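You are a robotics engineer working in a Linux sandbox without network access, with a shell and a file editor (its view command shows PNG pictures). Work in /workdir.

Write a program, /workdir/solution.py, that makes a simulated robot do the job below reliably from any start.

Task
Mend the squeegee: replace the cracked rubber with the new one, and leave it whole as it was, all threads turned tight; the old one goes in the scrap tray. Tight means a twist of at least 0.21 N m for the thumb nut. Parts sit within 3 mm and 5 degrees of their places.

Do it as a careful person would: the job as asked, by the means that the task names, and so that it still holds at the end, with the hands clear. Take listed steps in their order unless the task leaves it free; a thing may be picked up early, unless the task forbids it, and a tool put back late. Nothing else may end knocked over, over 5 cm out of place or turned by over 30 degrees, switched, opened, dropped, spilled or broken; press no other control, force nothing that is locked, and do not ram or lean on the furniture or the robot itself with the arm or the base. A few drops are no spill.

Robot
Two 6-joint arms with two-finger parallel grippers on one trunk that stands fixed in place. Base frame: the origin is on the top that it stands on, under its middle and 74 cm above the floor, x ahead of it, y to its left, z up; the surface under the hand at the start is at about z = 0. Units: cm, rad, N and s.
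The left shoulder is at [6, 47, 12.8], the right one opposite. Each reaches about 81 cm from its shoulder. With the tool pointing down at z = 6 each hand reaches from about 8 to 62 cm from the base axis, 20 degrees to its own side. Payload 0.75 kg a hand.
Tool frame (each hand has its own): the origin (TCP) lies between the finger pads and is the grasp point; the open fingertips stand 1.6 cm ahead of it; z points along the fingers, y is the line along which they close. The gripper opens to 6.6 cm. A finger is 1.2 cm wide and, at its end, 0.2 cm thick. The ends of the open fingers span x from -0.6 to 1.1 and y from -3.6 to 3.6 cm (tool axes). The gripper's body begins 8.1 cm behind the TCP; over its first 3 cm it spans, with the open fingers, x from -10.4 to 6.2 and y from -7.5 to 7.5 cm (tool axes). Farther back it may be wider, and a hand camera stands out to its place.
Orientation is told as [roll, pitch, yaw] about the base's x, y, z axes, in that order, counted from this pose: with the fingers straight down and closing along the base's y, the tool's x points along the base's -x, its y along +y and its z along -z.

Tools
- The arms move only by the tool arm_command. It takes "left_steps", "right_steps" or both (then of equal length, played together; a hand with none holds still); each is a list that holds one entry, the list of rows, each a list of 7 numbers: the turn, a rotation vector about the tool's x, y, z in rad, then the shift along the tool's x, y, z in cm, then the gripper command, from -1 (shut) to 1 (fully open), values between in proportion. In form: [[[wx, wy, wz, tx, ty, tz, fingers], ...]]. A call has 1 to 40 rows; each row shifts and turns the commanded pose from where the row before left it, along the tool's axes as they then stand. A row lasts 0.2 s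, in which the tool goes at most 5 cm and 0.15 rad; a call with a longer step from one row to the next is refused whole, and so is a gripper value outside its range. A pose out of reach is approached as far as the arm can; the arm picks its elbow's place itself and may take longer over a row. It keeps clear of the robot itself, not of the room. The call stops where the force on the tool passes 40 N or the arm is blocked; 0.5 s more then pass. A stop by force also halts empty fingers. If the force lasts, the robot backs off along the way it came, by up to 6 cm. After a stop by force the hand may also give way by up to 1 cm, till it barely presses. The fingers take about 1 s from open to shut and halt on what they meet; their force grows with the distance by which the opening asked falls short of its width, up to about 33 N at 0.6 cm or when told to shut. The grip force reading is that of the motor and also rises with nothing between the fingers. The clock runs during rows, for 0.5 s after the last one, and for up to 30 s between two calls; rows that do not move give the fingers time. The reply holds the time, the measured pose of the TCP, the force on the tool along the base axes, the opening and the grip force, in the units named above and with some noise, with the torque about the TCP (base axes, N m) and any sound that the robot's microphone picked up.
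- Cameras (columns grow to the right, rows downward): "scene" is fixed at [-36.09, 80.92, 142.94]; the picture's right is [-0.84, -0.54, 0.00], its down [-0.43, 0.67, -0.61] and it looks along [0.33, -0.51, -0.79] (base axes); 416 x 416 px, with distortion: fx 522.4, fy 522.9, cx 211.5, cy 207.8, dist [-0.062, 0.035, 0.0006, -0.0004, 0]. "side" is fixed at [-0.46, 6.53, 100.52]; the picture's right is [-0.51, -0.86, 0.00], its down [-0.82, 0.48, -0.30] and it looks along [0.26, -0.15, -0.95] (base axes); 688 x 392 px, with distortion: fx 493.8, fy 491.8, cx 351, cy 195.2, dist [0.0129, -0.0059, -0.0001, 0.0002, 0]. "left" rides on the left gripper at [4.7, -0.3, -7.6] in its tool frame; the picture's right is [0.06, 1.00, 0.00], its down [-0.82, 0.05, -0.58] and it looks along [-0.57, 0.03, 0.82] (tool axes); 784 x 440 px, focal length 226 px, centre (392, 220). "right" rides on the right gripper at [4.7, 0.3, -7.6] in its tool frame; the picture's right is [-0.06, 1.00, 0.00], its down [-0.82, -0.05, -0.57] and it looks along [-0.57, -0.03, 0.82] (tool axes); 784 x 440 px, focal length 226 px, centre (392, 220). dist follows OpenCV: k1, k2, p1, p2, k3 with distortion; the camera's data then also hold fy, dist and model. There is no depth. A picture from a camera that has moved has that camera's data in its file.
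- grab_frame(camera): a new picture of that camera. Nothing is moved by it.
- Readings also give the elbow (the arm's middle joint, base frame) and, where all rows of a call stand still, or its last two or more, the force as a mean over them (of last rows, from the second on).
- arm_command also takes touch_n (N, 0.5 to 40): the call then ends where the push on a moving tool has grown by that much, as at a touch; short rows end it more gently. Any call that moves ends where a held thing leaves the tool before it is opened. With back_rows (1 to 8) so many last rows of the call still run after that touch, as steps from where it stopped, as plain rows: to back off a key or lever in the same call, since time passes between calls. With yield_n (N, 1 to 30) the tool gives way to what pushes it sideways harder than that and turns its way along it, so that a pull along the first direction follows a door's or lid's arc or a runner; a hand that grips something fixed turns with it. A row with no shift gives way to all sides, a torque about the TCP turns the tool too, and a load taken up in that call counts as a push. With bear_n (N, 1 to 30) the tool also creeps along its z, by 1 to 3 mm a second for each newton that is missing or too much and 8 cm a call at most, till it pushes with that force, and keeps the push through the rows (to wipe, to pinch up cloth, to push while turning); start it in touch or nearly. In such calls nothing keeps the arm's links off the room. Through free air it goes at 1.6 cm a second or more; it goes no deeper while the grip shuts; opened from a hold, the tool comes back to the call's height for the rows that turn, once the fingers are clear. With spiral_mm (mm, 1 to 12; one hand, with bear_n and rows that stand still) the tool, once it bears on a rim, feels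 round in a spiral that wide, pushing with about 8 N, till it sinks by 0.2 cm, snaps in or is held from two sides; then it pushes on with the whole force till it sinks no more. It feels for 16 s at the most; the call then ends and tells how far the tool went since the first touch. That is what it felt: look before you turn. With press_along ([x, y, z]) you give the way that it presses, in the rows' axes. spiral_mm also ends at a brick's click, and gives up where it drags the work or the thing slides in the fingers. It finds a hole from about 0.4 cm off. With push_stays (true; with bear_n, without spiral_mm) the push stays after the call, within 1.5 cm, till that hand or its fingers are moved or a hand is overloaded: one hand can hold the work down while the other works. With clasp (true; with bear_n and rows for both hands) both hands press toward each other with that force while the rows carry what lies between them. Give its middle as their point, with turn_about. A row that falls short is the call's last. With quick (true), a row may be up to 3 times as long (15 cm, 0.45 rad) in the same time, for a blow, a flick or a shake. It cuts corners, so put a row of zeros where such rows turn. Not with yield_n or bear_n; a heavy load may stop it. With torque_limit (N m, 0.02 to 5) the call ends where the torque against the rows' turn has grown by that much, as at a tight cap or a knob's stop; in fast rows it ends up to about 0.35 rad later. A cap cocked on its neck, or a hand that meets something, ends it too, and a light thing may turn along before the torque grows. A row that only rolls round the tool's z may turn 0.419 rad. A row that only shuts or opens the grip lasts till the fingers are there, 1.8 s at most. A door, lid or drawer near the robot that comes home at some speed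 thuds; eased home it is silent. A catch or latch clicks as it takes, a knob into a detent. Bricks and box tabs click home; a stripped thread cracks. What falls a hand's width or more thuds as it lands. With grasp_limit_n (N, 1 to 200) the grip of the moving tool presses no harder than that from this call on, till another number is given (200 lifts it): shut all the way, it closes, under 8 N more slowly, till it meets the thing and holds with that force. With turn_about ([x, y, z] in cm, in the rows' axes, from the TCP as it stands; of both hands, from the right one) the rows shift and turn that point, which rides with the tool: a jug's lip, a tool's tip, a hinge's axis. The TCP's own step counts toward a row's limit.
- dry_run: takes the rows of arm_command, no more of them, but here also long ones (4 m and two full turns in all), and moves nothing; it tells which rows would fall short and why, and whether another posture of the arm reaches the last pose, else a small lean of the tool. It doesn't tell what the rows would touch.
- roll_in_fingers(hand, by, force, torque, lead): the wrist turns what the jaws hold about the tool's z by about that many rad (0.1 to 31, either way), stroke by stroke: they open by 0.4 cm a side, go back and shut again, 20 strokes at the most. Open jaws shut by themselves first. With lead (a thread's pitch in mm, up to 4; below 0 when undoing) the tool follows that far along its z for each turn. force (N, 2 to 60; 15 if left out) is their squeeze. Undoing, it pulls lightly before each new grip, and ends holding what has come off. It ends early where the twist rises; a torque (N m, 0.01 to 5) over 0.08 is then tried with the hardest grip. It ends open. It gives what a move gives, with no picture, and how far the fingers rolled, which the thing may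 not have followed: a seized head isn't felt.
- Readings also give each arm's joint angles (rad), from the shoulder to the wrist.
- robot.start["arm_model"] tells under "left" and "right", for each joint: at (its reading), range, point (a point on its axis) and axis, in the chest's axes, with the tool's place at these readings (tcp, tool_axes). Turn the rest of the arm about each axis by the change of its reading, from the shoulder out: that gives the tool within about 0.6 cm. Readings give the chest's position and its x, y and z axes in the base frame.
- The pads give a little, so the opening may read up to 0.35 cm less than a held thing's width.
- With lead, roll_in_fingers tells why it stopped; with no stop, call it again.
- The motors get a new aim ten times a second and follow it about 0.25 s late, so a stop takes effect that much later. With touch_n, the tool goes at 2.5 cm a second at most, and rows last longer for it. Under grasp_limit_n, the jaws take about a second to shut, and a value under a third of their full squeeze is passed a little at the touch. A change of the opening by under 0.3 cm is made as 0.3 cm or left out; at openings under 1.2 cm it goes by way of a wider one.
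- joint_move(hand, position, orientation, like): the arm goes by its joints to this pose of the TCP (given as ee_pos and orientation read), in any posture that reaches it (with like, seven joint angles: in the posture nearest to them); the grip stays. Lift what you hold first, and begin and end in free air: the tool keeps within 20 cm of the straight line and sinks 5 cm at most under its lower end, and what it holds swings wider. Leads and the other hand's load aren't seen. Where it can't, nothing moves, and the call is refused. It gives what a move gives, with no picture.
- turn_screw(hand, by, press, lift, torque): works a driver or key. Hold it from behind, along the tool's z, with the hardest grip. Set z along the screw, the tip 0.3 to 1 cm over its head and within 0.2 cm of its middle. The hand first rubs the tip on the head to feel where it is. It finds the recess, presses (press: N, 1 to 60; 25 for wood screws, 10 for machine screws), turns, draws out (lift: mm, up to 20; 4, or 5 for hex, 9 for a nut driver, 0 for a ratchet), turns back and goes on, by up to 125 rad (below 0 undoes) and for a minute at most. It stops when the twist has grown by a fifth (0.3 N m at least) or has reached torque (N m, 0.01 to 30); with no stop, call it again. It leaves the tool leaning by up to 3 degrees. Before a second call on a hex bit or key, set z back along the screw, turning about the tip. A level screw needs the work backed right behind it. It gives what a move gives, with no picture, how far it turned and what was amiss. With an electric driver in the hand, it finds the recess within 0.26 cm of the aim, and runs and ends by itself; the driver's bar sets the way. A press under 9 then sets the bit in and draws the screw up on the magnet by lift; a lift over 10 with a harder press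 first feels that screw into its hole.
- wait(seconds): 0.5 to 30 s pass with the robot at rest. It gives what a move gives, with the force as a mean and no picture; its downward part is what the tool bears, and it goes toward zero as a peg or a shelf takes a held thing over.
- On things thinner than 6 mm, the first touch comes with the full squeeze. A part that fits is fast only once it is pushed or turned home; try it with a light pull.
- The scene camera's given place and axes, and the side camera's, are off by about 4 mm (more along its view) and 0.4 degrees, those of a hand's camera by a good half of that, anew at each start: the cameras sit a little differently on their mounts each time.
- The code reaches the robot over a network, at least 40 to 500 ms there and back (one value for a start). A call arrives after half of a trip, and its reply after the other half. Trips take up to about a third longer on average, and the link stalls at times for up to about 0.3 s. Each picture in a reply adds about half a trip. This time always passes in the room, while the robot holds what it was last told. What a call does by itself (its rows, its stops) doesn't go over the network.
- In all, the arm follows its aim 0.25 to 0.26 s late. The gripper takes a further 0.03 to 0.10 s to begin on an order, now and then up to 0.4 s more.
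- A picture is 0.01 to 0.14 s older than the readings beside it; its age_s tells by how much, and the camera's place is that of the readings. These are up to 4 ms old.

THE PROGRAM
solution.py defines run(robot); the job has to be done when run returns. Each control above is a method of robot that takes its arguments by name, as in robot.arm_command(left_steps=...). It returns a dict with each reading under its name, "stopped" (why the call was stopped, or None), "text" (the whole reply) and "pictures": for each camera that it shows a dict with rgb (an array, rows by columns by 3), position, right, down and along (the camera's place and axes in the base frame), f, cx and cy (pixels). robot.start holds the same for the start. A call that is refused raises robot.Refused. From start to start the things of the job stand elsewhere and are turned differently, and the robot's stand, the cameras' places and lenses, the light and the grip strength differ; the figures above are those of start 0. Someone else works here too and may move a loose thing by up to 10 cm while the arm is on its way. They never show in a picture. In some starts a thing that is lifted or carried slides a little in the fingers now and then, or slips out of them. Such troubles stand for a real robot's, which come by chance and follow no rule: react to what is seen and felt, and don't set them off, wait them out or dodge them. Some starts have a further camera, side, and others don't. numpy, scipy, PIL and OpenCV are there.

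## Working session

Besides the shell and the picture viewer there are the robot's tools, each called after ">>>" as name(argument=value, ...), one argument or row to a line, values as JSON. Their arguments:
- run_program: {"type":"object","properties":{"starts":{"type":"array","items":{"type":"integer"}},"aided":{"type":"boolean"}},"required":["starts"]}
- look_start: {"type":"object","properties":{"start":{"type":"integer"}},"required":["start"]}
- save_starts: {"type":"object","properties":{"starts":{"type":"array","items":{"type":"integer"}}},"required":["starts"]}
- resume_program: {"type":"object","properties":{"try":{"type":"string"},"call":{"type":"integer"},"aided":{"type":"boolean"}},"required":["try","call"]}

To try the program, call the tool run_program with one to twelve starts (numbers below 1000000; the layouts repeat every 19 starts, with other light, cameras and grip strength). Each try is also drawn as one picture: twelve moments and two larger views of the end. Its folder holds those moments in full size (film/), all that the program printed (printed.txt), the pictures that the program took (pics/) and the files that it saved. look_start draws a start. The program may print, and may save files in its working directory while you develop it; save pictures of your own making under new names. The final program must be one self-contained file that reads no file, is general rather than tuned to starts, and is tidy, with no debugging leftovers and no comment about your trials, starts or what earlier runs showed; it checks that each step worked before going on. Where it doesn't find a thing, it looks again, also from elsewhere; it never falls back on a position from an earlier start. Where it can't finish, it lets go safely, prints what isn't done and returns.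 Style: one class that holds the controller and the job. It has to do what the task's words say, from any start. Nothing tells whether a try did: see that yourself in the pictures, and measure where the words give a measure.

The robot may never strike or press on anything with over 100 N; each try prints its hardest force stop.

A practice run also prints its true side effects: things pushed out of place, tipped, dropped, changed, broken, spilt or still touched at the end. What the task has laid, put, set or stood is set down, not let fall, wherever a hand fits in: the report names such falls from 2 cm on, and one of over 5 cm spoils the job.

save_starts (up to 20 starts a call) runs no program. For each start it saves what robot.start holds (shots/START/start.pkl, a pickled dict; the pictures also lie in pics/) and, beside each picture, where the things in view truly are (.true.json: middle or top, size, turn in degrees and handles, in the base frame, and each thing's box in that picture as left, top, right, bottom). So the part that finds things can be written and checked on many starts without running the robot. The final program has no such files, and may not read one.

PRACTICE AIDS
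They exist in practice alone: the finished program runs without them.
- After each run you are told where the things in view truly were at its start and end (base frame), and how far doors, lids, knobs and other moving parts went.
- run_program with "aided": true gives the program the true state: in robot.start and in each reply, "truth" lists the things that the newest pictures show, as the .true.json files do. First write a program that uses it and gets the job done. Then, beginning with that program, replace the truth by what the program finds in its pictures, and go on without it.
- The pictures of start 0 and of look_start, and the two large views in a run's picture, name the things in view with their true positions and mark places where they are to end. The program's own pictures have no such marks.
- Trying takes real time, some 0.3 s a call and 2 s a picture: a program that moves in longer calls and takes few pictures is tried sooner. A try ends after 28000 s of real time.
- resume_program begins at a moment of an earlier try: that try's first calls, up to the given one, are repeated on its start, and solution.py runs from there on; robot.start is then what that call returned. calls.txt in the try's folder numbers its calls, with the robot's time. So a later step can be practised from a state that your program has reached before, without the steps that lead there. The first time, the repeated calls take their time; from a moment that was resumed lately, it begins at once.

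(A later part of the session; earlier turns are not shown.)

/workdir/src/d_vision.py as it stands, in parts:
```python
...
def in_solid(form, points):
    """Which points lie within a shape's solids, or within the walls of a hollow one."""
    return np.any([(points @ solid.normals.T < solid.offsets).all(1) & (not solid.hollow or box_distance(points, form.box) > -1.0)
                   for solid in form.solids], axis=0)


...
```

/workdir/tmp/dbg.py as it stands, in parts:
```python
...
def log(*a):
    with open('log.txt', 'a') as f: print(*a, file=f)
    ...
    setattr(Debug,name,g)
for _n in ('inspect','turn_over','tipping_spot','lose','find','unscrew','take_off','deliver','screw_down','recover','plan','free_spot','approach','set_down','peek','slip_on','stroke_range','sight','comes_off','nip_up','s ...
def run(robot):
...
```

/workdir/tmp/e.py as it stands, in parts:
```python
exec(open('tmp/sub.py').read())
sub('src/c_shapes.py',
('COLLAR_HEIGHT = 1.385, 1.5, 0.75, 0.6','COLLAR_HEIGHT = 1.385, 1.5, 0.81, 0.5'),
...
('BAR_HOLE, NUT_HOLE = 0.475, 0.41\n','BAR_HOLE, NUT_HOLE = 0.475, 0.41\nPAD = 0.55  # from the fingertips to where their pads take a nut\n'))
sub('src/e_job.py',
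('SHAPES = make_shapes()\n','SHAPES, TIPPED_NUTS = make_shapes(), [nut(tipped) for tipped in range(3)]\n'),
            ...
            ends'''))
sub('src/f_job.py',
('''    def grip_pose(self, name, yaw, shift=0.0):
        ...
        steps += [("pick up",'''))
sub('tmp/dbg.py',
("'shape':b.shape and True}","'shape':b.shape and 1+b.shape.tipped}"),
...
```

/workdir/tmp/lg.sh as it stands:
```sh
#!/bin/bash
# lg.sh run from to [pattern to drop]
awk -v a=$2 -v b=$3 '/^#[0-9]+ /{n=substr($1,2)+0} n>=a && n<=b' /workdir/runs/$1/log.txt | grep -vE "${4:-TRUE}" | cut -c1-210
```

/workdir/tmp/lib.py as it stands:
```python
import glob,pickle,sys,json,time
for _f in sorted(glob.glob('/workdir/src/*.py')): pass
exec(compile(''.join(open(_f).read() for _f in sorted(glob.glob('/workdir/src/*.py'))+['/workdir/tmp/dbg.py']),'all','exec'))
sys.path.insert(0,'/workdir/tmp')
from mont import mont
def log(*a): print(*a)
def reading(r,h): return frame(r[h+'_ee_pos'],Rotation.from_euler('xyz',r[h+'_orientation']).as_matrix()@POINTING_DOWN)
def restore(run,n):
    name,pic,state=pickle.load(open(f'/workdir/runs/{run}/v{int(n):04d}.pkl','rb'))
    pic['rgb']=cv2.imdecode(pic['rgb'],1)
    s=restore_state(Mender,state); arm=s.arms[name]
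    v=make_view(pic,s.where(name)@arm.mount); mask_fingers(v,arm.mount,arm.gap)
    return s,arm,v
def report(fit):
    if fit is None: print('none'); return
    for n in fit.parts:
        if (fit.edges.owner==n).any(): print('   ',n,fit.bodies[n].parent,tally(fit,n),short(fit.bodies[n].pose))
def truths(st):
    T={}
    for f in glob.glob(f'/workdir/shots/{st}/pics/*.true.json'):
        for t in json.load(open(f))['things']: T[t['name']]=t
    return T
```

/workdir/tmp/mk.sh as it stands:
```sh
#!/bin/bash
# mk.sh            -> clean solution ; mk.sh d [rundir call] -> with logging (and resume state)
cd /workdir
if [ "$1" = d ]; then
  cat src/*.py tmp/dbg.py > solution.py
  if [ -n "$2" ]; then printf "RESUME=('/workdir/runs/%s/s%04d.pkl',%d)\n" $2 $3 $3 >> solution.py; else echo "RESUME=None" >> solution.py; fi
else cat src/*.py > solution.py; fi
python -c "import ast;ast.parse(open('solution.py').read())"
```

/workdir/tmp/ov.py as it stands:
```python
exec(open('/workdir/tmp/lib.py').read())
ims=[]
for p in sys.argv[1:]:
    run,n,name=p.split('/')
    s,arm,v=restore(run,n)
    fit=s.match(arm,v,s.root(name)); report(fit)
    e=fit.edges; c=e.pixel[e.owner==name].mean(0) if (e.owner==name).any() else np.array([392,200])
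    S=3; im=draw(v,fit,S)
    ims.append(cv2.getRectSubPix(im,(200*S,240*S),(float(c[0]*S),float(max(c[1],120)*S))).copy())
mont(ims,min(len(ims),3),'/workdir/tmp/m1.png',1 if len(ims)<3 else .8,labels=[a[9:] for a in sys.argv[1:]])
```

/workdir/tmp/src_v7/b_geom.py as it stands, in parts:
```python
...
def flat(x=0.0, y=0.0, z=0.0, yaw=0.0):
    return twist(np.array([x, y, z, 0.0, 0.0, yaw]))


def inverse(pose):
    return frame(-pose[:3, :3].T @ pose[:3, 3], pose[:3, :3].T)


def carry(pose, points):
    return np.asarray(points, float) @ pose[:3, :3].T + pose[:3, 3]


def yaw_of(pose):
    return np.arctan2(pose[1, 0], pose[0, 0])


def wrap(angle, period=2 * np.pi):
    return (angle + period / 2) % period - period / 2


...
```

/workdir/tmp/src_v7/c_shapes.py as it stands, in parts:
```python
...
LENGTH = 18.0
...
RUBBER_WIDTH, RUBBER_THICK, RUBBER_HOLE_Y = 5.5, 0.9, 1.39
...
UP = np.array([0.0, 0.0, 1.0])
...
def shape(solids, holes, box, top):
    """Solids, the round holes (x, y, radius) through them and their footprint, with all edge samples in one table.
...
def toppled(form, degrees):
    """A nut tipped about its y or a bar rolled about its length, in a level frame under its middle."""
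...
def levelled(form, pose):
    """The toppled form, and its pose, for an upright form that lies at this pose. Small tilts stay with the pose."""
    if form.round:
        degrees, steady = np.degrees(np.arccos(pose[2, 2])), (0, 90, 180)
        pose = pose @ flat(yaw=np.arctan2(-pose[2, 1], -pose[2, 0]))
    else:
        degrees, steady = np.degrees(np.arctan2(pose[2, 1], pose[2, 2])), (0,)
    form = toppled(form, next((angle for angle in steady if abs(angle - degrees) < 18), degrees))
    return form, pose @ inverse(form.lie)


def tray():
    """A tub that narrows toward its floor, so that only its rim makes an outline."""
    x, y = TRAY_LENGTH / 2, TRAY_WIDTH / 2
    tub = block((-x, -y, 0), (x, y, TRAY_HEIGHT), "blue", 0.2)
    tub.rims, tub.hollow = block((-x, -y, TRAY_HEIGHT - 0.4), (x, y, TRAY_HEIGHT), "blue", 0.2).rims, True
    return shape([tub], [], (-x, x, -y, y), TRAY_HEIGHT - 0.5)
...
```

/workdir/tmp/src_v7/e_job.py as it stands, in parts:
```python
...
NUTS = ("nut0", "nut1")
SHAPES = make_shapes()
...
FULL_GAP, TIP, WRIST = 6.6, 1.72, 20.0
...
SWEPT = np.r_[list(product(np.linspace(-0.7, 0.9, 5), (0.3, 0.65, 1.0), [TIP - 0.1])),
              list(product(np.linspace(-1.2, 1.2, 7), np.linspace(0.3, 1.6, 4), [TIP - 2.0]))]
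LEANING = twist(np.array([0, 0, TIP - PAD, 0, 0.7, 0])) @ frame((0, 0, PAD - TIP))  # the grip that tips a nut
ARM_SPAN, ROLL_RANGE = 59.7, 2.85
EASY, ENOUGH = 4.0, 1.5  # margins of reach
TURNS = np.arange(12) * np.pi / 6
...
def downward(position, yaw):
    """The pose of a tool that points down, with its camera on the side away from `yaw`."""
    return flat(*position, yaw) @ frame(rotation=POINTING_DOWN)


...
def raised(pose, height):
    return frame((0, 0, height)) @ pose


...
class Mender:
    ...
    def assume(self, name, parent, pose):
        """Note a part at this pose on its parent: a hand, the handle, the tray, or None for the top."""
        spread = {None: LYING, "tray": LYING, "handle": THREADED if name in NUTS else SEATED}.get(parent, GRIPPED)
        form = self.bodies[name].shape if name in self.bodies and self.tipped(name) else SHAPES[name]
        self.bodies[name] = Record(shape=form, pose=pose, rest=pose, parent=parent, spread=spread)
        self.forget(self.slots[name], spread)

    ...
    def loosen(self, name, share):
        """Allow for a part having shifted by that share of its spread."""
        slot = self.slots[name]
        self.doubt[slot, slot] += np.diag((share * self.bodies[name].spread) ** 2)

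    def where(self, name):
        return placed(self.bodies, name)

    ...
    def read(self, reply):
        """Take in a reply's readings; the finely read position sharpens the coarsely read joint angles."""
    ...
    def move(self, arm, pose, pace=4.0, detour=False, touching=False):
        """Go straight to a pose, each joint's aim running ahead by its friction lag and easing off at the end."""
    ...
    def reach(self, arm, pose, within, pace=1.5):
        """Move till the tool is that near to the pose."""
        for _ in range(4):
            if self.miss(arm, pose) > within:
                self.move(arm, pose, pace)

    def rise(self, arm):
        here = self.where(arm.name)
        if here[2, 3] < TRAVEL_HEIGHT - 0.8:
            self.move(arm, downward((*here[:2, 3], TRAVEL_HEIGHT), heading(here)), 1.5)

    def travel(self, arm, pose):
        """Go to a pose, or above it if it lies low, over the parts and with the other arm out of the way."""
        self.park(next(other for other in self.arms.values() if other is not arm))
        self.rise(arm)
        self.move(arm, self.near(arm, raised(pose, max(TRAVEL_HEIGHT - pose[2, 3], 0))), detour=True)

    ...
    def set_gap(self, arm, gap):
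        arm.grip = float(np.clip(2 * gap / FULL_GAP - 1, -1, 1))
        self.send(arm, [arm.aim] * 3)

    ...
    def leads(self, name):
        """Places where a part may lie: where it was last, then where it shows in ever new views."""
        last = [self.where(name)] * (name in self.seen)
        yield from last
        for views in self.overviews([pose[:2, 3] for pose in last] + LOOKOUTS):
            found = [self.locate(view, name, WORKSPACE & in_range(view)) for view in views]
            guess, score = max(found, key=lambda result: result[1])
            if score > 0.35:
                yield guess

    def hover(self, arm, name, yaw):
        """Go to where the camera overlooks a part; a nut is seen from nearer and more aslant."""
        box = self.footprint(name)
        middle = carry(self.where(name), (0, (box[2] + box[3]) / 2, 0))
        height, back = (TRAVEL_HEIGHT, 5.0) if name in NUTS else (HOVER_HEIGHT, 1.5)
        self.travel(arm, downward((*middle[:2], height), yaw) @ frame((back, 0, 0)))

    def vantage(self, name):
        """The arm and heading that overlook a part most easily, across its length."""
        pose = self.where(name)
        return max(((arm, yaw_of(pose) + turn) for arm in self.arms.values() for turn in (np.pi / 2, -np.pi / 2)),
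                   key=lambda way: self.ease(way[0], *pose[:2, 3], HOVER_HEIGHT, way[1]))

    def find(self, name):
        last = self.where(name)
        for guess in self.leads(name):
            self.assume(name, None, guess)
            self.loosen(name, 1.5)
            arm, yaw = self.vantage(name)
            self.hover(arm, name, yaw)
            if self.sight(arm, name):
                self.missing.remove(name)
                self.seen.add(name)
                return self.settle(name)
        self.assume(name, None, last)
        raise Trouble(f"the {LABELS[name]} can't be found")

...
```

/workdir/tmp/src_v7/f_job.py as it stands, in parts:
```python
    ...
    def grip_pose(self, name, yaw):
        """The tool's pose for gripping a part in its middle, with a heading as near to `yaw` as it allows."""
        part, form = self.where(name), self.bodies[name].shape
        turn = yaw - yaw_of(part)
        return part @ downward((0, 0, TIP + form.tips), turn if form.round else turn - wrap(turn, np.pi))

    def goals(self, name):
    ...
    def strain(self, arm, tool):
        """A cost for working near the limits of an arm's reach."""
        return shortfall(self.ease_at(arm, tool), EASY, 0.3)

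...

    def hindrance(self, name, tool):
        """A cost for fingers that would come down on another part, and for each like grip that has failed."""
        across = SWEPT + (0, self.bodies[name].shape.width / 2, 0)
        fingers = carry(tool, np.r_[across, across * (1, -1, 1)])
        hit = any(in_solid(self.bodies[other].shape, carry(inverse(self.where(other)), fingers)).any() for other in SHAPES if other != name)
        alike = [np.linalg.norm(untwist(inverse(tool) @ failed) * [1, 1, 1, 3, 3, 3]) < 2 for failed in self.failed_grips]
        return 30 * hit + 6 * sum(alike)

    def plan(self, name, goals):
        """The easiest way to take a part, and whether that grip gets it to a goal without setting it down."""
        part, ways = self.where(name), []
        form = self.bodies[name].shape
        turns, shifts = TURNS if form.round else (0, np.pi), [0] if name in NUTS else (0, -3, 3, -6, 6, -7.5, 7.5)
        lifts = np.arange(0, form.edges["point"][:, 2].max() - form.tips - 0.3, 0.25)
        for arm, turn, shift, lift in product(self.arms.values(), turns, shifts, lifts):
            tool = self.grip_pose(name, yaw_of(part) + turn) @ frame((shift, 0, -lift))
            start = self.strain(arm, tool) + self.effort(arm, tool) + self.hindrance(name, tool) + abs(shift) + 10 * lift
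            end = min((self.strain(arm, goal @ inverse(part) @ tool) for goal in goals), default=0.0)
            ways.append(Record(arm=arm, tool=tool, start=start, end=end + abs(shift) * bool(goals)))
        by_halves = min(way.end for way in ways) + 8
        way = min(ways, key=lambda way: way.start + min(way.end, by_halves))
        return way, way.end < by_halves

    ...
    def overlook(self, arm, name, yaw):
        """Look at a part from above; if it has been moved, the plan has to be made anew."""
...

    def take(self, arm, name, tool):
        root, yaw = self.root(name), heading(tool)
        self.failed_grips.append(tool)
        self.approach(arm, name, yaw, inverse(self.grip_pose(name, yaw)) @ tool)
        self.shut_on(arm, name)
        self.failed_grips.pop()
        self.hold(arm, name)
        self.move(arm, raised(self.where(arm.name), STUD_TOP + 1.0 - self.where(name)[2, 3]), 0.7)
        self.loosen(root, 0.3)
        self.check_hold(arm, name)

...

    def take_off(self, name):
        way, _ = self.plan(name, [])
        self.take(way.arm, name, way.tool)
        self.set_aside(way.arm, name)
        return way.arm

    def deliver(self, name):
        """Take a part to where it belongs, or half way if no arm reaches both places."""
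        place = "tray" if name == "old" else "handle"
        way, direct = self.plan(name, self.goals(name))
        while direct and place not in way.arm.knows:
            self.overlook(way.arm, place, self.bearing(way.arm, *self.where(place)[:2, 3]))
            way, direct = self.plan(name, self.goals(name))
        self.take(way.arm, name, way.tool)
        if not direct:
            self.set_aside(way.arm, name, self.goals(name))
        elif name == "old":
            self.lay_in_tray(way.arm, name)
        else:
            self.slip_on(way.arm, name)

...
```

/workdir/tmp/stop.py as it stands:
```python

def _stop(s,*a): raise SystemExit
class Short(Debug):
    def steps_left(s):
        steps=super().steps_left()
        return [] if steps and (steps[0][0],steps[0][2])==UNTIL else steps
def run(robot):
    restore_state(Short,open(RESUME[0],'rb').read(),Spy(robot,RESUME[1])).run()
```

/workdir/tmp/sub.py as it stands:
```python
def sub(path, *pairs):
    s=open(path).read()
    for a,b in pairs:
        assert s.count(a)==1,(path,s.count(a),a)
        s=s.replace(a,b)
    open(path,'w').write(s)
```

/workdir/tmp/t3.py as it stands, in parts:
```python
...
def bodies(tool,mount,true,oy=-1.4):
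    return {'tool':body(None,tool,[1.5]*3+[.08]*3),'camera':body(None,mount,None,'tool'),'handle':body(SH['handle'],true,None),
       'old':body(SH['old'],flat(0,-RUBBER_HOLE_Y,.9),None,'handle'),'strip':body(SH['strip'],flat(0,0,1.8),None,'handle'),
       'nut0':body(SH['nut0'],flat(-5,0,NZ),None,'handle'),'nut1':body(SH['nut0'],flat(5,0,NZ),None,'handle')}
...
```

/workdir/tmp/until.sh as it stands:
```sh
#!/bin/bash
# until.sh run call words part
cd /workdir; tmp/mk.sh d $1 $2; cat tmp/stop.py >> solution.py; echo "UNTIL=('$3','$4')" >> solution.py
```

View /workdir/tmp/m1.png

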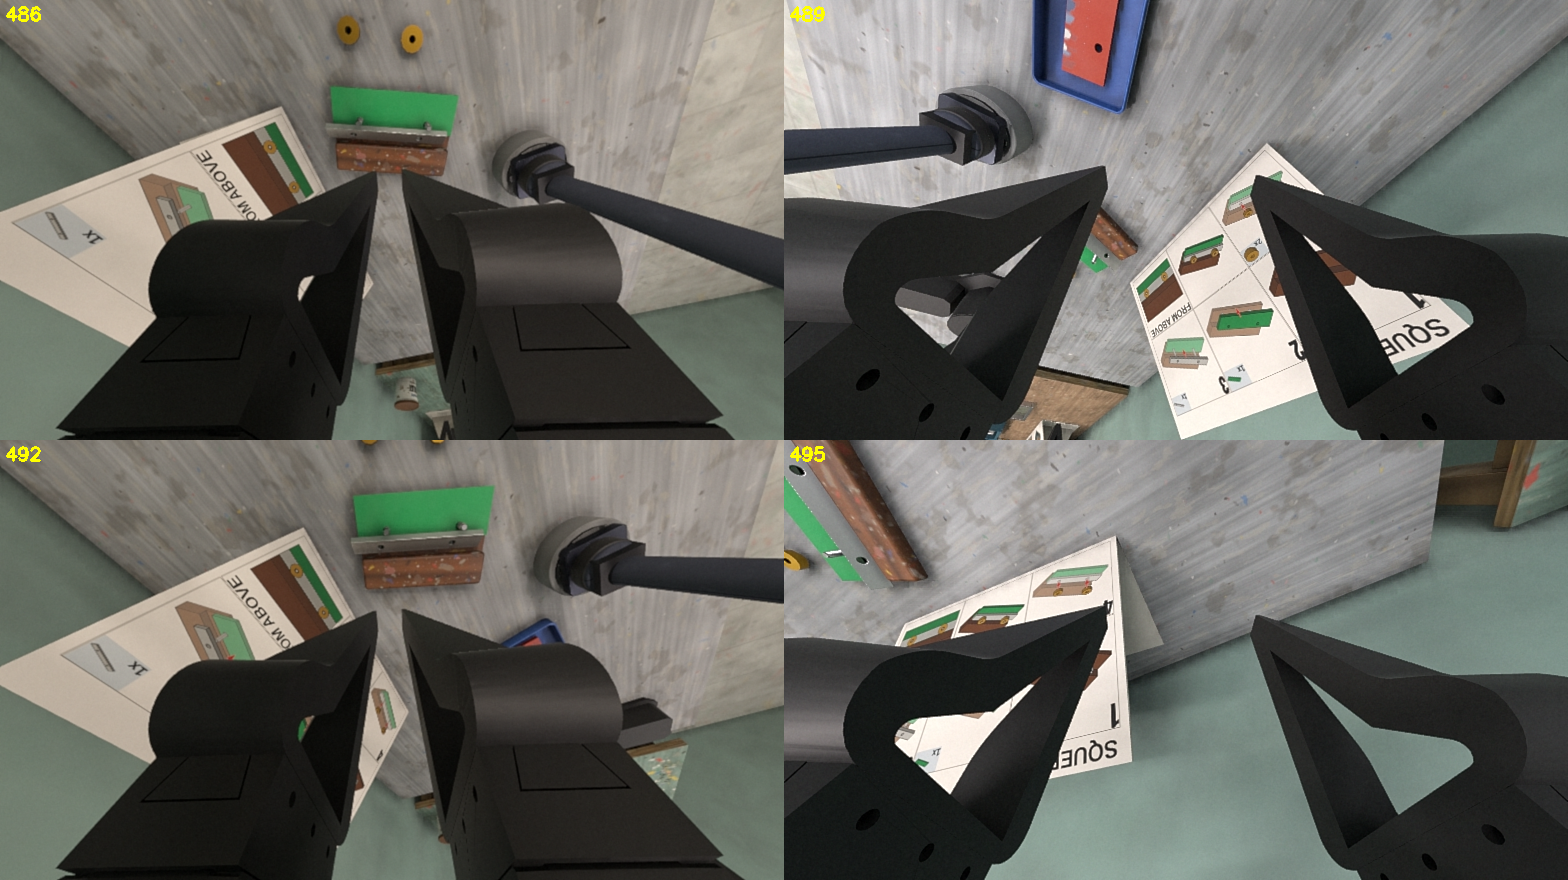

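```bash
cd /workdir && cp -r src tmp/src_v8 && python - <<'E'
exec(open('tmp/sub.py').read())
sub('src/c_shapes.py',('''    """The toppled form, and its pose, for an upright form that lies at this pose. Small tilts stay with the pose."""
    if form.round:
        degrees, steady = np.degrees(np.arccos(pose[2, 2])), (0, 90, 180)
        pose = pose @ flat(yaw=np.arctan2(-pose[2, 1], -pose[2, 0]))
    else:
        degrees, steady = np.degrees(np.arctan2(pose[2, 1], pose[2, 2])), (0,)
    form = toppled(form, next((angle for angle in steady if abs(angle - degrees) < 18), degrees))
    return form, pose @ inverse(form.lie)
''','''    """The toppled form, and its pose, for an upright form that lies at this pose.

    What tilt the hand can follow stays with the pose: a small one, and some more of a leaning rubber's.
    """
    if form.round:
        degrees, steady = np.degrees(np.arccos(pose[2, 2])), (0, 90, 180)
        pose = pose @ flat(yaw=np.arctan2(-pose[2, 1], -pose[2, 0]))
    else:
        degrees, steady = np.degrees(np.arctan2(pose[2, 1], pose[2, 2])), (0,)
    if form.width == RUBBER_WIDTH and abs(degrees) < 60:
        form = toppled(form, degrees - np.clip(degrees, -25, 25))
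    else:
        form = toppled(form, next((angle for angle in steady if abs(angle - degrees) < 18), degrees))
    return form, pose @ inverse(form.lie)
'''))
sub('src/e_job.py',('''        """Places where a part may lie: where it was last, then where it shows in ever new views."""
        last = [self.where(name)] * (name in self.seen)
        yield from last
''','''        """Places where a part may lie: twice where it was last, then where it shows in ever new views."""
        last = [self.where(name)] * (name in self.seen)
        yield from 2 * last
'''),('''    def vantage(self, name):
        """The arm and heading that overlook a part most easily, across its length."""
        pose = self.where(name)
        return max(((arm, yaw_of(pose) + turn) for arm in self.arms.values() for turn in (np.pi / 2, -np.pi / 2)),
''','''    def vantage(self, name, quarters=1):
        """The arm and heading that overlook a part most easily, that many quarter turns from its length."""
        pose = self.where(name)
        return max(((arm, yaw_of(pose) + quarters * np.pi / 2 + turn) for arm in self.arms.values() for turn in (0, np.pi)),
'''),('''        for guess in self.leads(name):
            self.assume(name, None, guess)
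            self.loosen(name, 1.5)
            arm, yaw = self.vantage(name)
            self.hover(arm, name, yaw)
''','''        for count, guess in enumerate(self.leads(name), 1):
            self.assume(name, None, guess)
            self.loosen(name, 1.5)
            arm, yaw = self.vantage(name, count)
            self.set_gap(arm, FULL_GAP)
            self.hover(arm, name, yaw)
'''))
sub('src/f_job.py',('''        turn = yaw - yaw_of(part)
        return part @ downward((0, 0, TIP + form.tips), turn if form.round else turn - wrap(turn, np.pi))
''','''        turn, tips = yaw - yaw_of(part), form.tips + 0.7 * abs(part[2, 1])  # if it leans, one finger stands lower
        return part @ downward((0, 0, TIP + tips), turn if form.round else turn - wrap(turn, np.pi))
'''),('''    def hindrance(self, name, tool):
        """A cost for fingers that would come down on another part, and for each like grip that has failed."""
        across = SWEPT + (0, self.bodies[name].shape.width / 2, 0)
        fingers = carry(tool, np.r_[across, across * (1, -1, 1)])
        hit = any(in_solid(self.bodies[other].shape, carry(inverse(self.where(other)), fingers)).any() for other in SHAPES if other != name)
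        alike =''','''    def in_others(self, name, points):
        """Whether any of these points lie within another part than this one."""
        return any(in_solid(self.bodies[other].shape, carry(inverse(self.where(other)), points)).any() for other in SHAPES if other != name)

    def hindrance(self, name, tool):
        """A cost for fingers that would come down on another part, and for each like grip that has failed."""
        across = SWEPT + (0, self.bodies[name].shape.width / 2, 0)
        hit = self.in_others(name, carry(tool, np.r_[across, across * (1, -1, 1)]))
        alike ='''),('''        lifts = np.arange(0, form.edges["point"][:, 2].max() - form.tips - 0.3, 0.25)
''','''        flank = form.edges["point"][:, 2].max() if abs(form.tipped) > 40 else form.top
        lifts = np.arange(0, flank - form.tips - 0.3, 0.25)
'''),('''    def take(self, arm, name, tool):
''','''    def push_clear(self, name):
        """Push a fallen bar along its length if the fingers don't fit round it where it lies."""
        if name in NUTS or name not in self.fallen or self.hindrance(name, self.plan(name, [])[0].tool) < 10:
            return

        def axis(*places):
            return carry(self.where(name) @ self.bodies[name].shape.lie, [(x, 0, SHAPES[name].middle - 0.2) for x in places])

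        def stroke(sign, yaw):
            return [downward(point + TIP * UP, yaw) for point in axis(-sign * (LENGTH / 2 + 2.0), sign * (PUSH - LENGTH / 2))]

        def cost(arm, sign, yaw):
            later = flat(*(axis(sign * (PUSH + 3.0)) - axis(0.0))[0]) @ self.grip_pose(name, yaw)
            blocked = self.in_others(name, axis(*sign * np.r_[-3.0:-0.4:0.5] - sign * LENGTH / 2, *sign * (np.r_[0.5:PUSH:0.5] + LENGTH / 2)))
            return sum(self.strain(arm, tool) for tool in stroke(sign, yaw)) + self.hindrance(name, later) + 40 * blocked

        along = yaw_of(self.where(name))
        arm, sign, yaw = min(product(self.arms.values(), (1, -1), (along, along + np.pi)), key=lambda way: cost(*way))
        self.set_gap(arm, FULL_GAP)
        self.overlook(arm, name, yaw)
        start, end = stroke(sign, yaw)
        self.set_gap(arm, 0.0)
        self.travel(arm, start)
        self.reach(arm, raised(start, 3.5), 0.25)
        self.move(arm, start, 0.7)
        self.move(arm, end, 0.7, touching=True)
        self.bodies[name].pose = self.where(name) @ flat(sign * PUSH)
        self.loosen(name, 1.0)
        self.rise(arm)
        self.set_gap(arm, FULL_GAP)
        self.overlook(arm, name, yaw)

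    def take(self, arm, name, tool):
'''),('''    def take_off(self, name):
''','''    def take_off(self, name):
        self.push_clear(name)
'''),('''        place = "tray" if name == "old" else "handle"
''','''        place = "tray" if name == "old" else "handle"
        self.push_clear(name)
'''))
sub('src/e_job.py',("ARM_SPAN, ROLL_RANGE = 59.7, 2.85\n","PUSH = 7.0  # how far a wedged bar is pushed along\nARM_SPAN, ROLL_RANGE = 59.7, 2.85\n"))
sub('tmp/dbg.py',("for _n in ('inspect',","for _n in ('push_clear','inspect',"))
E
grep -nE "^== find strip" runs/035_start132/log.txt runs/035_start136/log.txt; tmp/until.sh 035_start132 598 fit nut0
```

```text
runs/035_start132/log.txt:2129:== find strip @454
runs/035_start132/log.txt:2250:== find strip @477
runs/035_start132/log.txt:2378:== find strip @506
runs/035_start132/log.txt:2506:== find strip @535
runs/035_start132/log.txt:2719:== find strip @579
runs/035_start132/log.txt:2821:== find strip @599
runs/035_start136/log.txt:2123:== find strip @477
runs/035_start136/log.txt:2241:== find strip @501
runs/035_start136/log.txt:2335:== find strip @518
```

>>> resume_program(
  try="035_start132",
  call=598,
  aided=true,
)

```text
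start 132: the program ran to its end; ended at 1393 s after 104 calls; force stops 0; side effects: none; picture: runs/038_start132/film.png
truly, at the start (base frame, cm): squeegee handle middle [18.6, -12.0, 2.2], turned -26.0 degrees; new rubber middle [37.5, -37.1, 0.5], turned -75.0 degrees; clamp strip middle [17.2, -14.9, 2.2], turned -26.0 degrees; thumb nut middle [12.7, -12.7, 3.3], turned -26.0 degrees; thumb nut middle [21.7, -17.1, 3.3], turned -26.0 degrees; cracked rubber middle [16.6, -16.2, 1.4], turned -26.0 degrees; scrap top [8.2, 21.3, 0.4], turned -79.0 degrees; squeegee leaflet middle [44.2, -3.1, 13.3], turned -98.0 degrees; scrap tray middle [8.2, 21.3, 1.3], turned -79.0 degrees
truly, at the end (base frame, cm): squeegee handle middle [20.4, -12.2, 2.2], turned -28.0 degrees; new rubber middle [18.3, -16.3, 1.4], turned -29.0 degrees; clamp strip middle [19.0, -15.0, 2.2], turned -28.0 degrees; thumb nut middle [11.7, -22.6, 0.8], turned 72.0 degrees; thumb nut middle [18.7, -26.6, 0.8], turned 40.0 degrees; cracked rubber middle [8.1, 21.4, 0.9], turned -80.0 degrees; scrap top [8.2, 21.4, 0.4], turned -79.0 degrees; scrap tray middle [8.2, 21.4, 1.3], turned -79.0 degrees; lid middle [52.0, 79.0, 8.1], turned -80.0 degrees; empty brown ink tub middle [52.0, 79.0, 4.1], turned -80.0 degrees
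Trouble: the clamp strip has been moved.
Trouble: the clamp strip has been moved.
The squeegee is mended.
```

```bash
cd /workdir; grep -E "^!!|^== (push|take_off|deliver|lose|find|set_down|plan|slip_on)|TRUE (clamp|squeegee h)|  strip|-> (left|right)" runs/038_start132/log.txt | grep -v "fit " | cut -c1-110 | uniq | head -64
```

```text
== find strip @602
      TRUE squeegee handle [19.1, -11.8, 2.2] -28.0 0 [0.0, 4.3]
      TRUE clamp strip [19.2, -13.2, 1.8] -28.0 28 [0.9, 2.8]
       strip~-26 None [19.62, -13.44, 0.82, -0.13, -0.02, -27.85]
== take_off strip @605
== push_clear strip @605
== plan strip .. @605
   -> right 2.66 cost 30.2 0.0 True
      TRUE squeegee handle [19.1, -11.8, 2.2] -28.0 0 [0.0, 4.3]
      TRUE clamp strip [19.2, -13.2, 1.8] -28.0 28 [0.9, 2.8]
       strip~-26 None [19.62, -13.47, 0.81, -0.3, -0.09, -27.96]
      TRUE squeegee handle [19.6, -12.1, 2.2] -28.0 0 [0.0, 4.3]
      TRUE clamp strip [25.5, -16.6, 1.9] -29.0 26 [0.9, 2.9]
       strip~20 None [25.99, -16.82, 0.69, -0.57, -2.26, -29.05]
!! TROUBLE in push_clear the clamp strip has been moved
== take_off strip @617
== push_clear strip @617
== plan strip .. @617
   -> right 2.63 cost 33.3 0.0 True
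      TRUE squeegee handle [19.6, -12.1, 2.2] -28.0 0 [0.0, 4.3]
      TRUE clamp strip [25.5, -16.6, 1.9] -29.0 26 [0.9, 2.9]
       strip~-24 None [25.75, -16.84, 1.0, 0.08, -0.98, -29.05]
!! TROUBLE in push_clear the clamp strip has been moved
== take_off strip @620
== push_clear strip @620
== plan strip .. @620
   -> right 2.63 cost 33.1 0.0 True
      TRUE squeegee handle [19.6, -12.1, 2.2] -28.0 0 [0.0, 4.3]
      TRUE clamp strip [25.5, -16.6, 1.9] -29.0 26 [0.9, 2.9]
       strip~-24 None [25.75, -16.85, 0.97, 0.14, -0.89, -29.06]
      TRUE squeegee handle [20.0, -12.5, 2.2] -28.0 0 [0.0, 4.3]
      TRUE clamp strip [31.0, -22.1, 1.5] -42.0 7 [0.0, 3.1]
       strip None [31.12, -22.31, 1.15, -4.07, 6.87, -42.13]
== plan strip .. @632
   -> right 2.41 cost 11.7 0.0 True
      TRUE squeegee handle [20.0, -12.5, 2.2] -28.0 0 [0.0, 4.3]
      TRUE clamp strip [31.0, -22.1, 1.5] -42.0 7 [0.0, 3.1]
       strip None [31.16, -22.29, 1.15, -1.49, 6.73, -42.17]
      TRUE squeegee handle [20.0, -12.5, 2.2] -28.0 0 [0.0, 4.3]
      TRUE clamp strip [31.0, -22.1, 1.5] -42.0 7 [0.0, 3.1]
       strip None [31.17, -22.3, 1.17, -0.82, 6.66, -42.15]
      TRUE squeegee handle [20.1, -12.4, 2.2] -28.0 0 [0.0, 4.3]
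      TRUE clamp strip [31.1, -22.0, 1.5] -43.0 7 [0.0, 3.1]
       strip None [31.25, -22.22, 1.16, -0.77, 6.59, -42.85]
      TRUE squeegee handle [20.2, -12.3, 2.2] -28.0 0 [0.0, 4.3]
      TRUE clamp strip [31.6, -22.2, 5.4] -43.0 7 [3.9, 6.9]
       strip right [7.73, 0.08, 2.09, 179.32, 0.1, 0.6]
== set_down right strip .. @652
      TRUE squeegee handle [20.2, -12.3, 2.2] -28.0 0 [0.0, 4.3]
      TRUE clamp strip [29.6, -37.3, 6.8] -44.0 1 [6.4, 7.3]
       strip right [7.71, 0.07, 2.09, 179.28, 0.39, 0.46]
      TRUE squeegee handle [20.2, -12.3, 2.2] -28.0 0 [0.0, 4.3]
      TRUE clamp strip [29.9, -36.6, 0.4] -44.0 0 [0.0, 0.8]
       strip None [30.1, -36.81, -0.0, 0.0, -0.01, -43.95]
== deliver strip @661
== push_clear strip @661
== plan strip .. @661
   -> right 2.37 cost 0.1 0.0 True
      TRUE squeegee handle [20.2, -12.3, 2.2] -28.0 0 [0.0, 4.3]
      TRUE clamp strip [29.9, -36.6, 0.4] -44.0 0 [0.0, 0.8]
       strip None [30.13, -36.75, -0.0, 0.0, -0.01, -43.86]
      TRUE squeegee handle [20.2, -12.3, 2.2] -28.0 0 [0.0, 4.3]
      TRUE clamp strip [29.9, -36.6, 0.4] -44.0 0 [0.0, 0.8]
       strip None [30.11, -36.77, -0.0, 0.0, -0.02, -43.89]
```

```bash
cd /workdir && python - <<'E'
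exec(open('tmp/sub.py').read())
sub('src/e_job.py',("PUSH = 7.0","PUSH = 5.0"))
sub('src/f_job.py',('''            later = flat(*(axis(sign * (PUSH + 3.0)) - axis(0.0))[0]) @ self.grip_pose(name, yaw)
            blocked = self.in_others(name, axis(*sign * np.r_[-3.0:-0.4:0.5] - sign * LENGTH / 2, *sign * (np.r_[0.5:PUSH:0.5] + LENGTH / 2)))
            return sum(self.strain(arm, tool) for tool in stroke(sign, yaw)) + self.hindrance(name, later) + 40 * blocked
''','''            later = flat(*(axis(sign * (PUSH + 7.0)) - axis(0.0))[0]) @ self.grip_pose(name, yaw)
            beyond = sign * np.r_[-LENGTH / 2 - np.linspace(0.5, 3.0, 6), LENGTH / 2 + np.linspace(0.5, PUSH, 10)]
            return (sum(self.strain(arm, tool) for tool in [*stroke(sign, yaw), later])
                    + self.hindrance(name, later) + 40 * self.in_others(name, axis(*beyond)))
'''))
E
cat > tmp/resc.sh <<'E'
#!/bin/bash
# resc.sh run truename part
grep -E "^!!|^== (push_clear|take_off|deliver|lose|find|set_down|slip_on|turn_over)|TRUE ($2)|       $3(~| None| left| right| tray)|-> (left|right) .*cost|gap [0-9.]+ (2[5-9]|3[0-9])\.[0-9] *$" /workdir/runs/$1/log.txt | sed -E 's/^#([0-9]+) .*gap ([0-9.]+) .*/gap \2/; s/ +/ /g; s/ \[[0-9.-]+, [0-9.]+\]$//' | cut -c1-100 | awk '{k=$1 $2; if ($1=="TRUE") {if (t[$2$3]==$0) next; t[$2$3]=$0} else if ($1=="gap") {if (g==int($2*3)) next; g=int($2*3)} else if ($1!="==" && $1!="!!" && $1!="->") {if (k==last) next; last=k}; print}' | head -${4:-45}
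E
chmod +x tmp/resc.sh; tmp/until.sh 035_start136 518 fit nut0
```

```text
(no output)
```

>>> resume_program(
  try="035_start136",
  call=518,
  aided=true,
)

```text
start 136: the program ran to its end; ended at 981 s after 81 calls; force stops 0; side effects: none; picture: runs/039_start136/film.png
truly, at the start (base frame, cm): squeegee handle middle [11.9, -18.2, 2.2], turned -83.0 degrees; new rubber middle [30.6, -6.8, 0.5], turned -164.0 degrees; clamp strip middle [8.7, -18.5, 2.2], turned -83.0 degrees; thumb nut middle [8.1, -13.6, 3.3], turned -83.0 degrees; thumb nut middle [9.2, -23.5, 3.3], turned -83.0 degrees; cracked rubber middle [7.3, -18.7, 1.4], turned -83.0 degrees; scrap top [15.4, 17.4, 0.4], turned -81.0 degrees; lid middle [57.0, 79.0, 8.1], turned -80.0 degrees; squeegee leaflet middle [53.4, -9.2, 13.3], turned -89.0 degrees; empty brown ink tub middle [57.0, 79.0, 4.1], turned -80.0 degrees; scrap tray middle [15.4, 17.4, 1.3], turned -81.0 degrees
truly, at the end (base frame, cm): squeegee handle middle [12.4, -18.1, 2.2], turned -84.0 degrees; new rubber middle [7.7, -18.7, 1.4], turned 96.0 degrees; clamp strip middle [9.2, -18.3, 2.2], turned -84.0 degrees; thumb nut middle [22.8, -17.4, 0.8], turned -15.0 degrees; thumb nut middle [22.9, -27.4, 0.8], turned -33.0 degrees; cracked rubber middle [15.4, 17.4, 0.9], turned 100.0 degrees; scrap top [15.3, 17.4, 0.4], turned -80.0 degrees; scrap tray middle [15.3, 17.4, 1.3], turned -80.0 degrees; lid middle [57.0, 79.0, 8.1], turned -80.0 degrees
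Trouble: the clamp strip doesn't lie where it was put.
The squeegee is mended.
```

```bash
cd /workdir && tmp/resc.sh 039_start136 "clamp|squeegee h" strip; grep -E "^== find old" runs/035_start133/log.txt runs/035_start135/log.txt | head -8; tmp/until.sh 035_start133 220 fit new
```

```text
== find strip @521
 TRUE squeegee handle [12.2, -17.7, 2.2] -84.0 0
 TRUE clamp strip [10.9, -16.7, 1.9] -85.0 30
 strip~-27 None [10.8, -16.57, 0.97, -0.93, 0.37, -84.86]
== take_off strip @527
== push_clear strip @527
 -> right 1.66 cost 30.0 0.0 True
 TRUE squeegee handle [12.3, -18.1, 2.2] -84.0 0
 TRUE clamp strip [11.6, -22.7, 1.8] -84.0 27
 -> right 1.67 cost 6.7 0.0 True
gap 2.45
 TRUE clamp strip [11.5, -22.7, 6.2] -84.0 28
 strip~-27 right [-6.06, 0.01, 2.1, 176.51, 0.27, 0.25]
== set_down right strip .. @552
 TRUE clamp strip [29.9, -22.0, 7.4] -84.0 27
== lose strip @560
!! TROUBLE in set_down the clamp strip doesn't lie where it was put
== find strip @560
 TRUE clamp strip [30.0, -21.9, 0.4] -84.0 0
 strip None [30.11, -22.0, -0.0, 0.0, -0.0, -84.1]
== deliver strip @563
== push_clear strip @563
 -> right 4.82 cost 0.2 0.0 True
 -> right 1.67 cost 0.2 0.0 True
 TRUE clamp strip [30.0, -22.0, 5.4] -84.0 1
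 strip right [0.0, -0.0, 2.08, 179.8, -1.05, -0.16]
== slip_on right strip @574
 TRUE clamp strip [5.4, -22.4, 7.4] -85.0 1
 TRUE clamp strip [9.1, -18.4, 5.5] -84.0 1
 TRUE clamp strip [9.0, -18.5, 4.9] -84.0 0
 TRUE clamp strip [9.1, -18.4, 5.0] -84.0 0
 TRUE clamp strip [9.0, -18.4, 4.1] -84.0 0
 TRUE clamp strip [9.1, -18.4, 3.7] -84.0 0
 TRUE squeegee handle [12.4, -18.1, 2.2] -84.0 0
 TRUE clamp strip [9.2, -18.3, 2.2] -84.0 0
runs/035_start133/log.txt:== find old @220
runs/035_start133/log.txt:== find old @251
runs/035_start133/log.txt:== find old @274
runs/035_start135/log.txt:== find old @248
runs/035_start135/log.txt:== find old @275
runs/035_start135/log.txt:== find old @319
runs/035_start135/log.txt:== find old @346
runs/035_start135/log.txt:== find old @351
```

>>> resume_program(
  try="035_start133",
  call=220,
  aided=true,
)

```text
start 133: the program ran to its end; ended at 471 s after 48 calls; force stops 0; side effects: none; picture: runs/040_start133/film.png
truly, at the start (base frame, cm): squeegee handle middle [28.7, -7.7, 2.2], turned -112.0 degrees; new rubber middle [24.8, -29.3, 0.5], turned -131.0 degrees; clamp strip middle [25.7, -6.5, 2.2], turned -112.0 degrees; thumb nut middle [27.5, -1.8, 3.3], turned -112.0 degrees; thumb nut middle [23.8, -11.1, 3.3], turned -112.0 degrees; cracked rubber middle [24.4, -5.9, 1.4], turned -112.0 degrees; scrap top [32.6, 21.9, 0.4], turned -79.0 degrees; scrap tray middle [32.6, 21.9, 1.3], turned -79.0 degrees; squeegee leaflet middle [54.8, -5.0, 13.3], turned -85.0 degrees
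truly, at the end (base frame, cm): squeegee handle middle [28.1, -8.0, 2.2], turned -112.0 degrees; new rubber middle [24.8, -29.3, 0.5], turned -131.0 degrees; clamp strip middle [17.6, -0.3, 0.4], turned -112.0 degrees; thumb nut middle [12.7, -14.5, 0.8], turned -14.0 degrees; thumb nut middle [19.6, -20.2, 0.8], turned -38.0 degrees; cracked rubber middle [33.1, 21.8, 0.9], turned -79.0 degrees; scrap top [33.0, 21.8, 0.4], turned -79.0 degrees; scrap tray middle [33.0, 21.8, 1.3], turned -79.0 degrees
Trouble: the cracked rubber doesn't show where it should be.
Trouble: the cracked rubber has been moved.
The squeegee is mended.
```

```bash
cd /workdir && tmp/resc.sh 040_start133 "cracked|scrap tray" old
```

```text
== find old @223
 TRUE cracked rubber [37.4, 21.5, 2.4] -78.0 31
 TRUE scrap tray [32.6, 21.9, 1.3] -79.0 0
 old~13 None [38.18, 21.2, 1.26, 25.37, -0.7, -78.64]
== take_off old @226
== push_clear old @226
 -> left 4.91 cost 0.6 0.0 True
 -> left 4.91 cost 0.6 0.0 True
 old~17 None [38.35, 21.26, 1.09, 25.12, 0.45, -78.62]
 TRUE cracked rubber [34.2, 20.6, 3.0] -77.0 122
 TRUE scrap tray [33.1, 21.8, 1.2] -79.0 0
!! TROUBLE in approach the cracked rubber doesn't show where it should be
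== take_off old @238
== push_clear old @238
 -> left 1.76 cost 0.9 0.0 True
 -> left 1.76 cost 0.9 0.0 True
 TRUE cracked rubber [32.2, 20.2, 0.9] -77.0 180
 TRUE scrap tray [33.0, 21.9, 1.3] -79.0 0
 old None [32.34, 20.19, 0.0, -0.01, -0.03, 101.25]
!! TROUBLE in approach the cracked rubber has been moved
== deliver old @242
== push_clear old @242
 -> left 1.77 cost 3.1 0.0 True
 -> left 1.77 cost 3.1 3.0 True
gap 5.22
 TRUE cracked rubber [32.2, 20.2, 6.0] -78.0 180
 TRUE scrap tray [33.0, 21.8, 1.3] -79.0 0
 old left [-2.9, 0.01, 1.77, -179.72, -0.31, -179.79]
 TRUE cracked rubber [40.1, 18.8, 7.7] -80.0 180
== set_down left old .. tray @259
 TRUE cracked rubber [33.2, 21.9, 7.6] -80.0 179
 TRUE cracked rubber [33.1, 21.8, 0.9] -79.0 180
 old tray [0.05, -0.03, 0.4, 0.05, -0.07, 0.27]
```

```bash
cd /workdir && tmp/lg.sh 040_start133 226 238 'TRUE (sq|clamp|thumb|new|scrap top)' | cut -c1-160 | head -44; python tmp/ov.py 040_start133/229/old 040_start133/232/old 2>&1 | tail -3; ls runs/040_start133/v*
```

```text
#226 grab left
      TRUE cracked rubber [37.4, 21.5, 2.4] -78.0 31 [0.4, 4.3]
      TRUE scrap tray [32.6, 21.9, 1.3] -79.0 0 [0.0, 2.5]
   fit old  {'old': '0/104+15/77'} tool [ 0.02 -0.04 -0.01 -0.    0.   -0.  ]
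   fit old guess0 {'old': '23/69+12/82'} tool [-0.08 -0.12 -0.06 -0.   -0.   -0.  ]
   fit old guess0 {'old': '28/67+2/82'} tool [-0.14 -0.21  0.01  0.   -0.   -0.  ]
   fit old guess0 {'old': '83/120+7/82'} tool [-0.18 -0.2  -0.02  0.   -0.   -0.  ]
   fit old guess0 {'old': '41/77+9/82'} tool [ 0.   -0.43 -0.02  0.    0.   -0.  ]
   fit old guess0 {'old': '84/120+62/82'} tool [ 0.07  0.06  0.    0.   -0.    0.  ]
   fit old guess0 {'old': '85/120+21/82'} tool [-0.1  -0.08 -0.    0.   -0.    0.  ]
   fit old guess0 {'old': '24/120+46/82'} tool [-0.12  0.03  0.    0.   -0.   -0.  ]
   fit old guess0 {'old': '86/120+27/82'} tool [-0.14  0.06 -0.01  0.   -0.    0.  ]
   fit old guess0 {'old': '24/120+15/82'} tool [-0.1   0.01 -0.01  0.   -0.    0.  ]
   fit old guess0 {'old': '24/120+11/76'} tool [-0.05 -0.1  -0.01 -0.    0.   -0.  ]
       old~13 None [38.18, 21.2, 1.26, 25.37, -0.7, -78.64]
   -> True
== take_off old @226
== push_clear old @226
== plan old .. @226
   -> left 4.91 cost 0.6 0.0 True
== plan old .. @226
   -> left 4.91 cost 0.6 0.0 True
== approach left old 4.910664093851589 .. @226
#227 t=401.0 l 3  pos [35.77, 20.76, 12.9] q6 -2.234 F [1.3, -1.1, -1.1] Tz -0.02 gap 6.59 0.0   
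#228 t=404.7 l 15  pos [37.41, 22.69, 12.9] q6 -0.75 F [-2.4, 1.4, -3.0] Tz 0.0 gap 6.59 0.2   
     to [37.89 22.67 13.  ] miss [ 0.3 -0.3  0.6] mm [ 9. -2. -3.]
== sight left old @228
#229 grab left
      TRUE cracked rubber [37.4, 21.5, 2.4] -78.0 31 [0.4, 4.3]
      TRUE scrap tray [32.6, 21.9, 1.3] -79.0 0 [0.0, 2.5]
   fit old  {'old': '72/120+60/73'} tool [ 0.01 -0.02  0.    0.   -0.    0.  ]
   fit old guess0 {'old': '79/120+10/76'} tool [ 0.09 -0.01  0.05  0.    0.    0.  ]
   fit old guess0 {'old': '77/120+15/76'} tool [ 0.35 -0.07  0.1   0.    0.   -0.  ]
   fit old guess0 {'old': '84/120+9/82'} tool [-0.03  0.11 -0.02 -0.   -0.   -0.  ]
   fit old guess0 {'old': '80/120+20/82'} tool [-0.07  0.08  0.01  0.    0.    0.  ]
   fit old guess0 {'old': '20/120+40/75'} tool [-0.05 -0.01  0.01  0.    0.    0.  ]
   fit old guess0 {'old': '29/76+17/77'} tool [-0.08 -0.02 -0.01  0.   -0.    0.  ]
   fit old guess0 {'old': '84/120+45/82'} tool [ 0.43 -0.49  0.    0.    0.   -0.  ]
   fit old guess0 {'old': '82/120+22/82'} tool [ 0.3  -0.42  0.    0.    0.   -0.  ]
   fit old guess0 {'old': '80/119+29/67'} tool [ 0.33 -0.47  0.    0.    0.   -0.  ]
   fit old guess0 {'old': '60/119+28/62'} tool [ 0.25 -0.   -0.02 -0.    0.   -0.  ]
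       old~17 None [38.35, 21.26, 1.09, 25.12, 0.45, -78.62]
   -> True
#230 t=409.0 l 8  pos [36.73, 21.07, 8.67] q6 -0.234 F [3.2, -3.8, -1.7] Tz 0.0 gap 6.59 0.1   
    old None 72/120+60/73 [38.19, 21.22, 1.26, 25.63, -0.21, -78.7]
    old None 52/93+23/60 [38.3, 21.34, 1.01, 24.67, -0.07, -79.39]
runs/040_start133/v0226.pkl
runs/040_start133/v0229.pkl
runs/040_start133/v0232.pkl
runs/040_start133/v0237.pkl
runs/040_start133/v0242.pkl
runs/040_start133/v0245.pkl
runs/040_start133/v0248.pkl
runs/040_start133/v0250.pkl
runs/040_start133/v0254.pkl
runs/040_start133/v0255.pkl
runs/040_start133/v0258.pkl
runs/040_start133/v0259.pkl
runs/040_start133/v0261.pkl
runs/040_start133/v0267.pkl
```

```bash
cd /workdir && tmp/lg.sh 040_start133 231 237 'TRUE (sq|clamp|thumb|new|scrap top)' | cut -c1-140 | head -24
```

```text
#231 t=410.9 l 6  pos [36.73, 21.25, 6.42] q6 -0.192 F [0.1, -2.6, -0.6] Tz 0.06 gap 6.59 0.1   
     to [37.44 21.07  6.57] miss [ 0.2 -0.1 -0.3] mm [2. 2. 4.]
#232 grab left
      TRUE cracked rubber [37.4, 21.5, 2.4] -78.0 31 [0.4, 4.3]
      TRUE scrap tray [32.6, 21.9, 1.3] -79.0 0 [0.0, 2.5]
   fit old  {'old': '52/93+23/60'} tool [ 0.11 -0.04 -0.08  0.    0.    0.02]
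       old~17 None [38.3, 21.34, 1.01, 24.67, -0.07, -79.39]
#233 t=413.5 l 7  pos [36.87, 21.04, 3.32] q6 -0.103 F [-0.7, 0.4, 6.6] Tz -0.03 gap 6.58 0.1   
     to [37.4  21.17  2.99] miss [-2.4  2.4 -4.8] mm [-12. -12.   2.]
#234 t=415.2 l 5  pos [36.87, 21.05, 3.29] q6 -0.108 F [-4.2, 4.1, 6.2] Tz -0.08 gap 6.54 0.2   
     to [37.4  21.17  2.99] miss [-2.3  2.3 -4.5] mm [ -8. -12.  -0.]
#235 t=416.8 l 5  pos [36.88, 21.07, 3.29] q6 -0.108 F [-4.9, 6.3, 5.7] Tz -0.16 gap 6.54 0.1   
     to [37.4  21.17  2.99] miss [-2.1  2.4 -4.4] mm [ -5. -11.  -5.]
#236 t=418.5 l 5  pos [36.91, 21.04, 3.27] q6 -0.105 F [-1.9, 0.8, 10.6] Tz 0.13 gap 6.51 0.1   
     to [37.4  21.17  2.99] miss [-2.4  2.5 -4.1] mm [ -9. -11.  -1.]
#237 grab left
      TRUE cracked rubber [34.2, 20.6, 3.0] -77.0 122 [0.4, 5.5]
      TRUE scrap tray [33.1, 21.8, 1.2] -79.0 0 [0.0, 2.5]
   fit old  {'old': '0/99+1/58'} tool [ 0.01  0.01  0.01  0.    0.   -0.  ]
!! TROUBLE in approach the cracked rubber doesn't show where it should be
== recover @237
```

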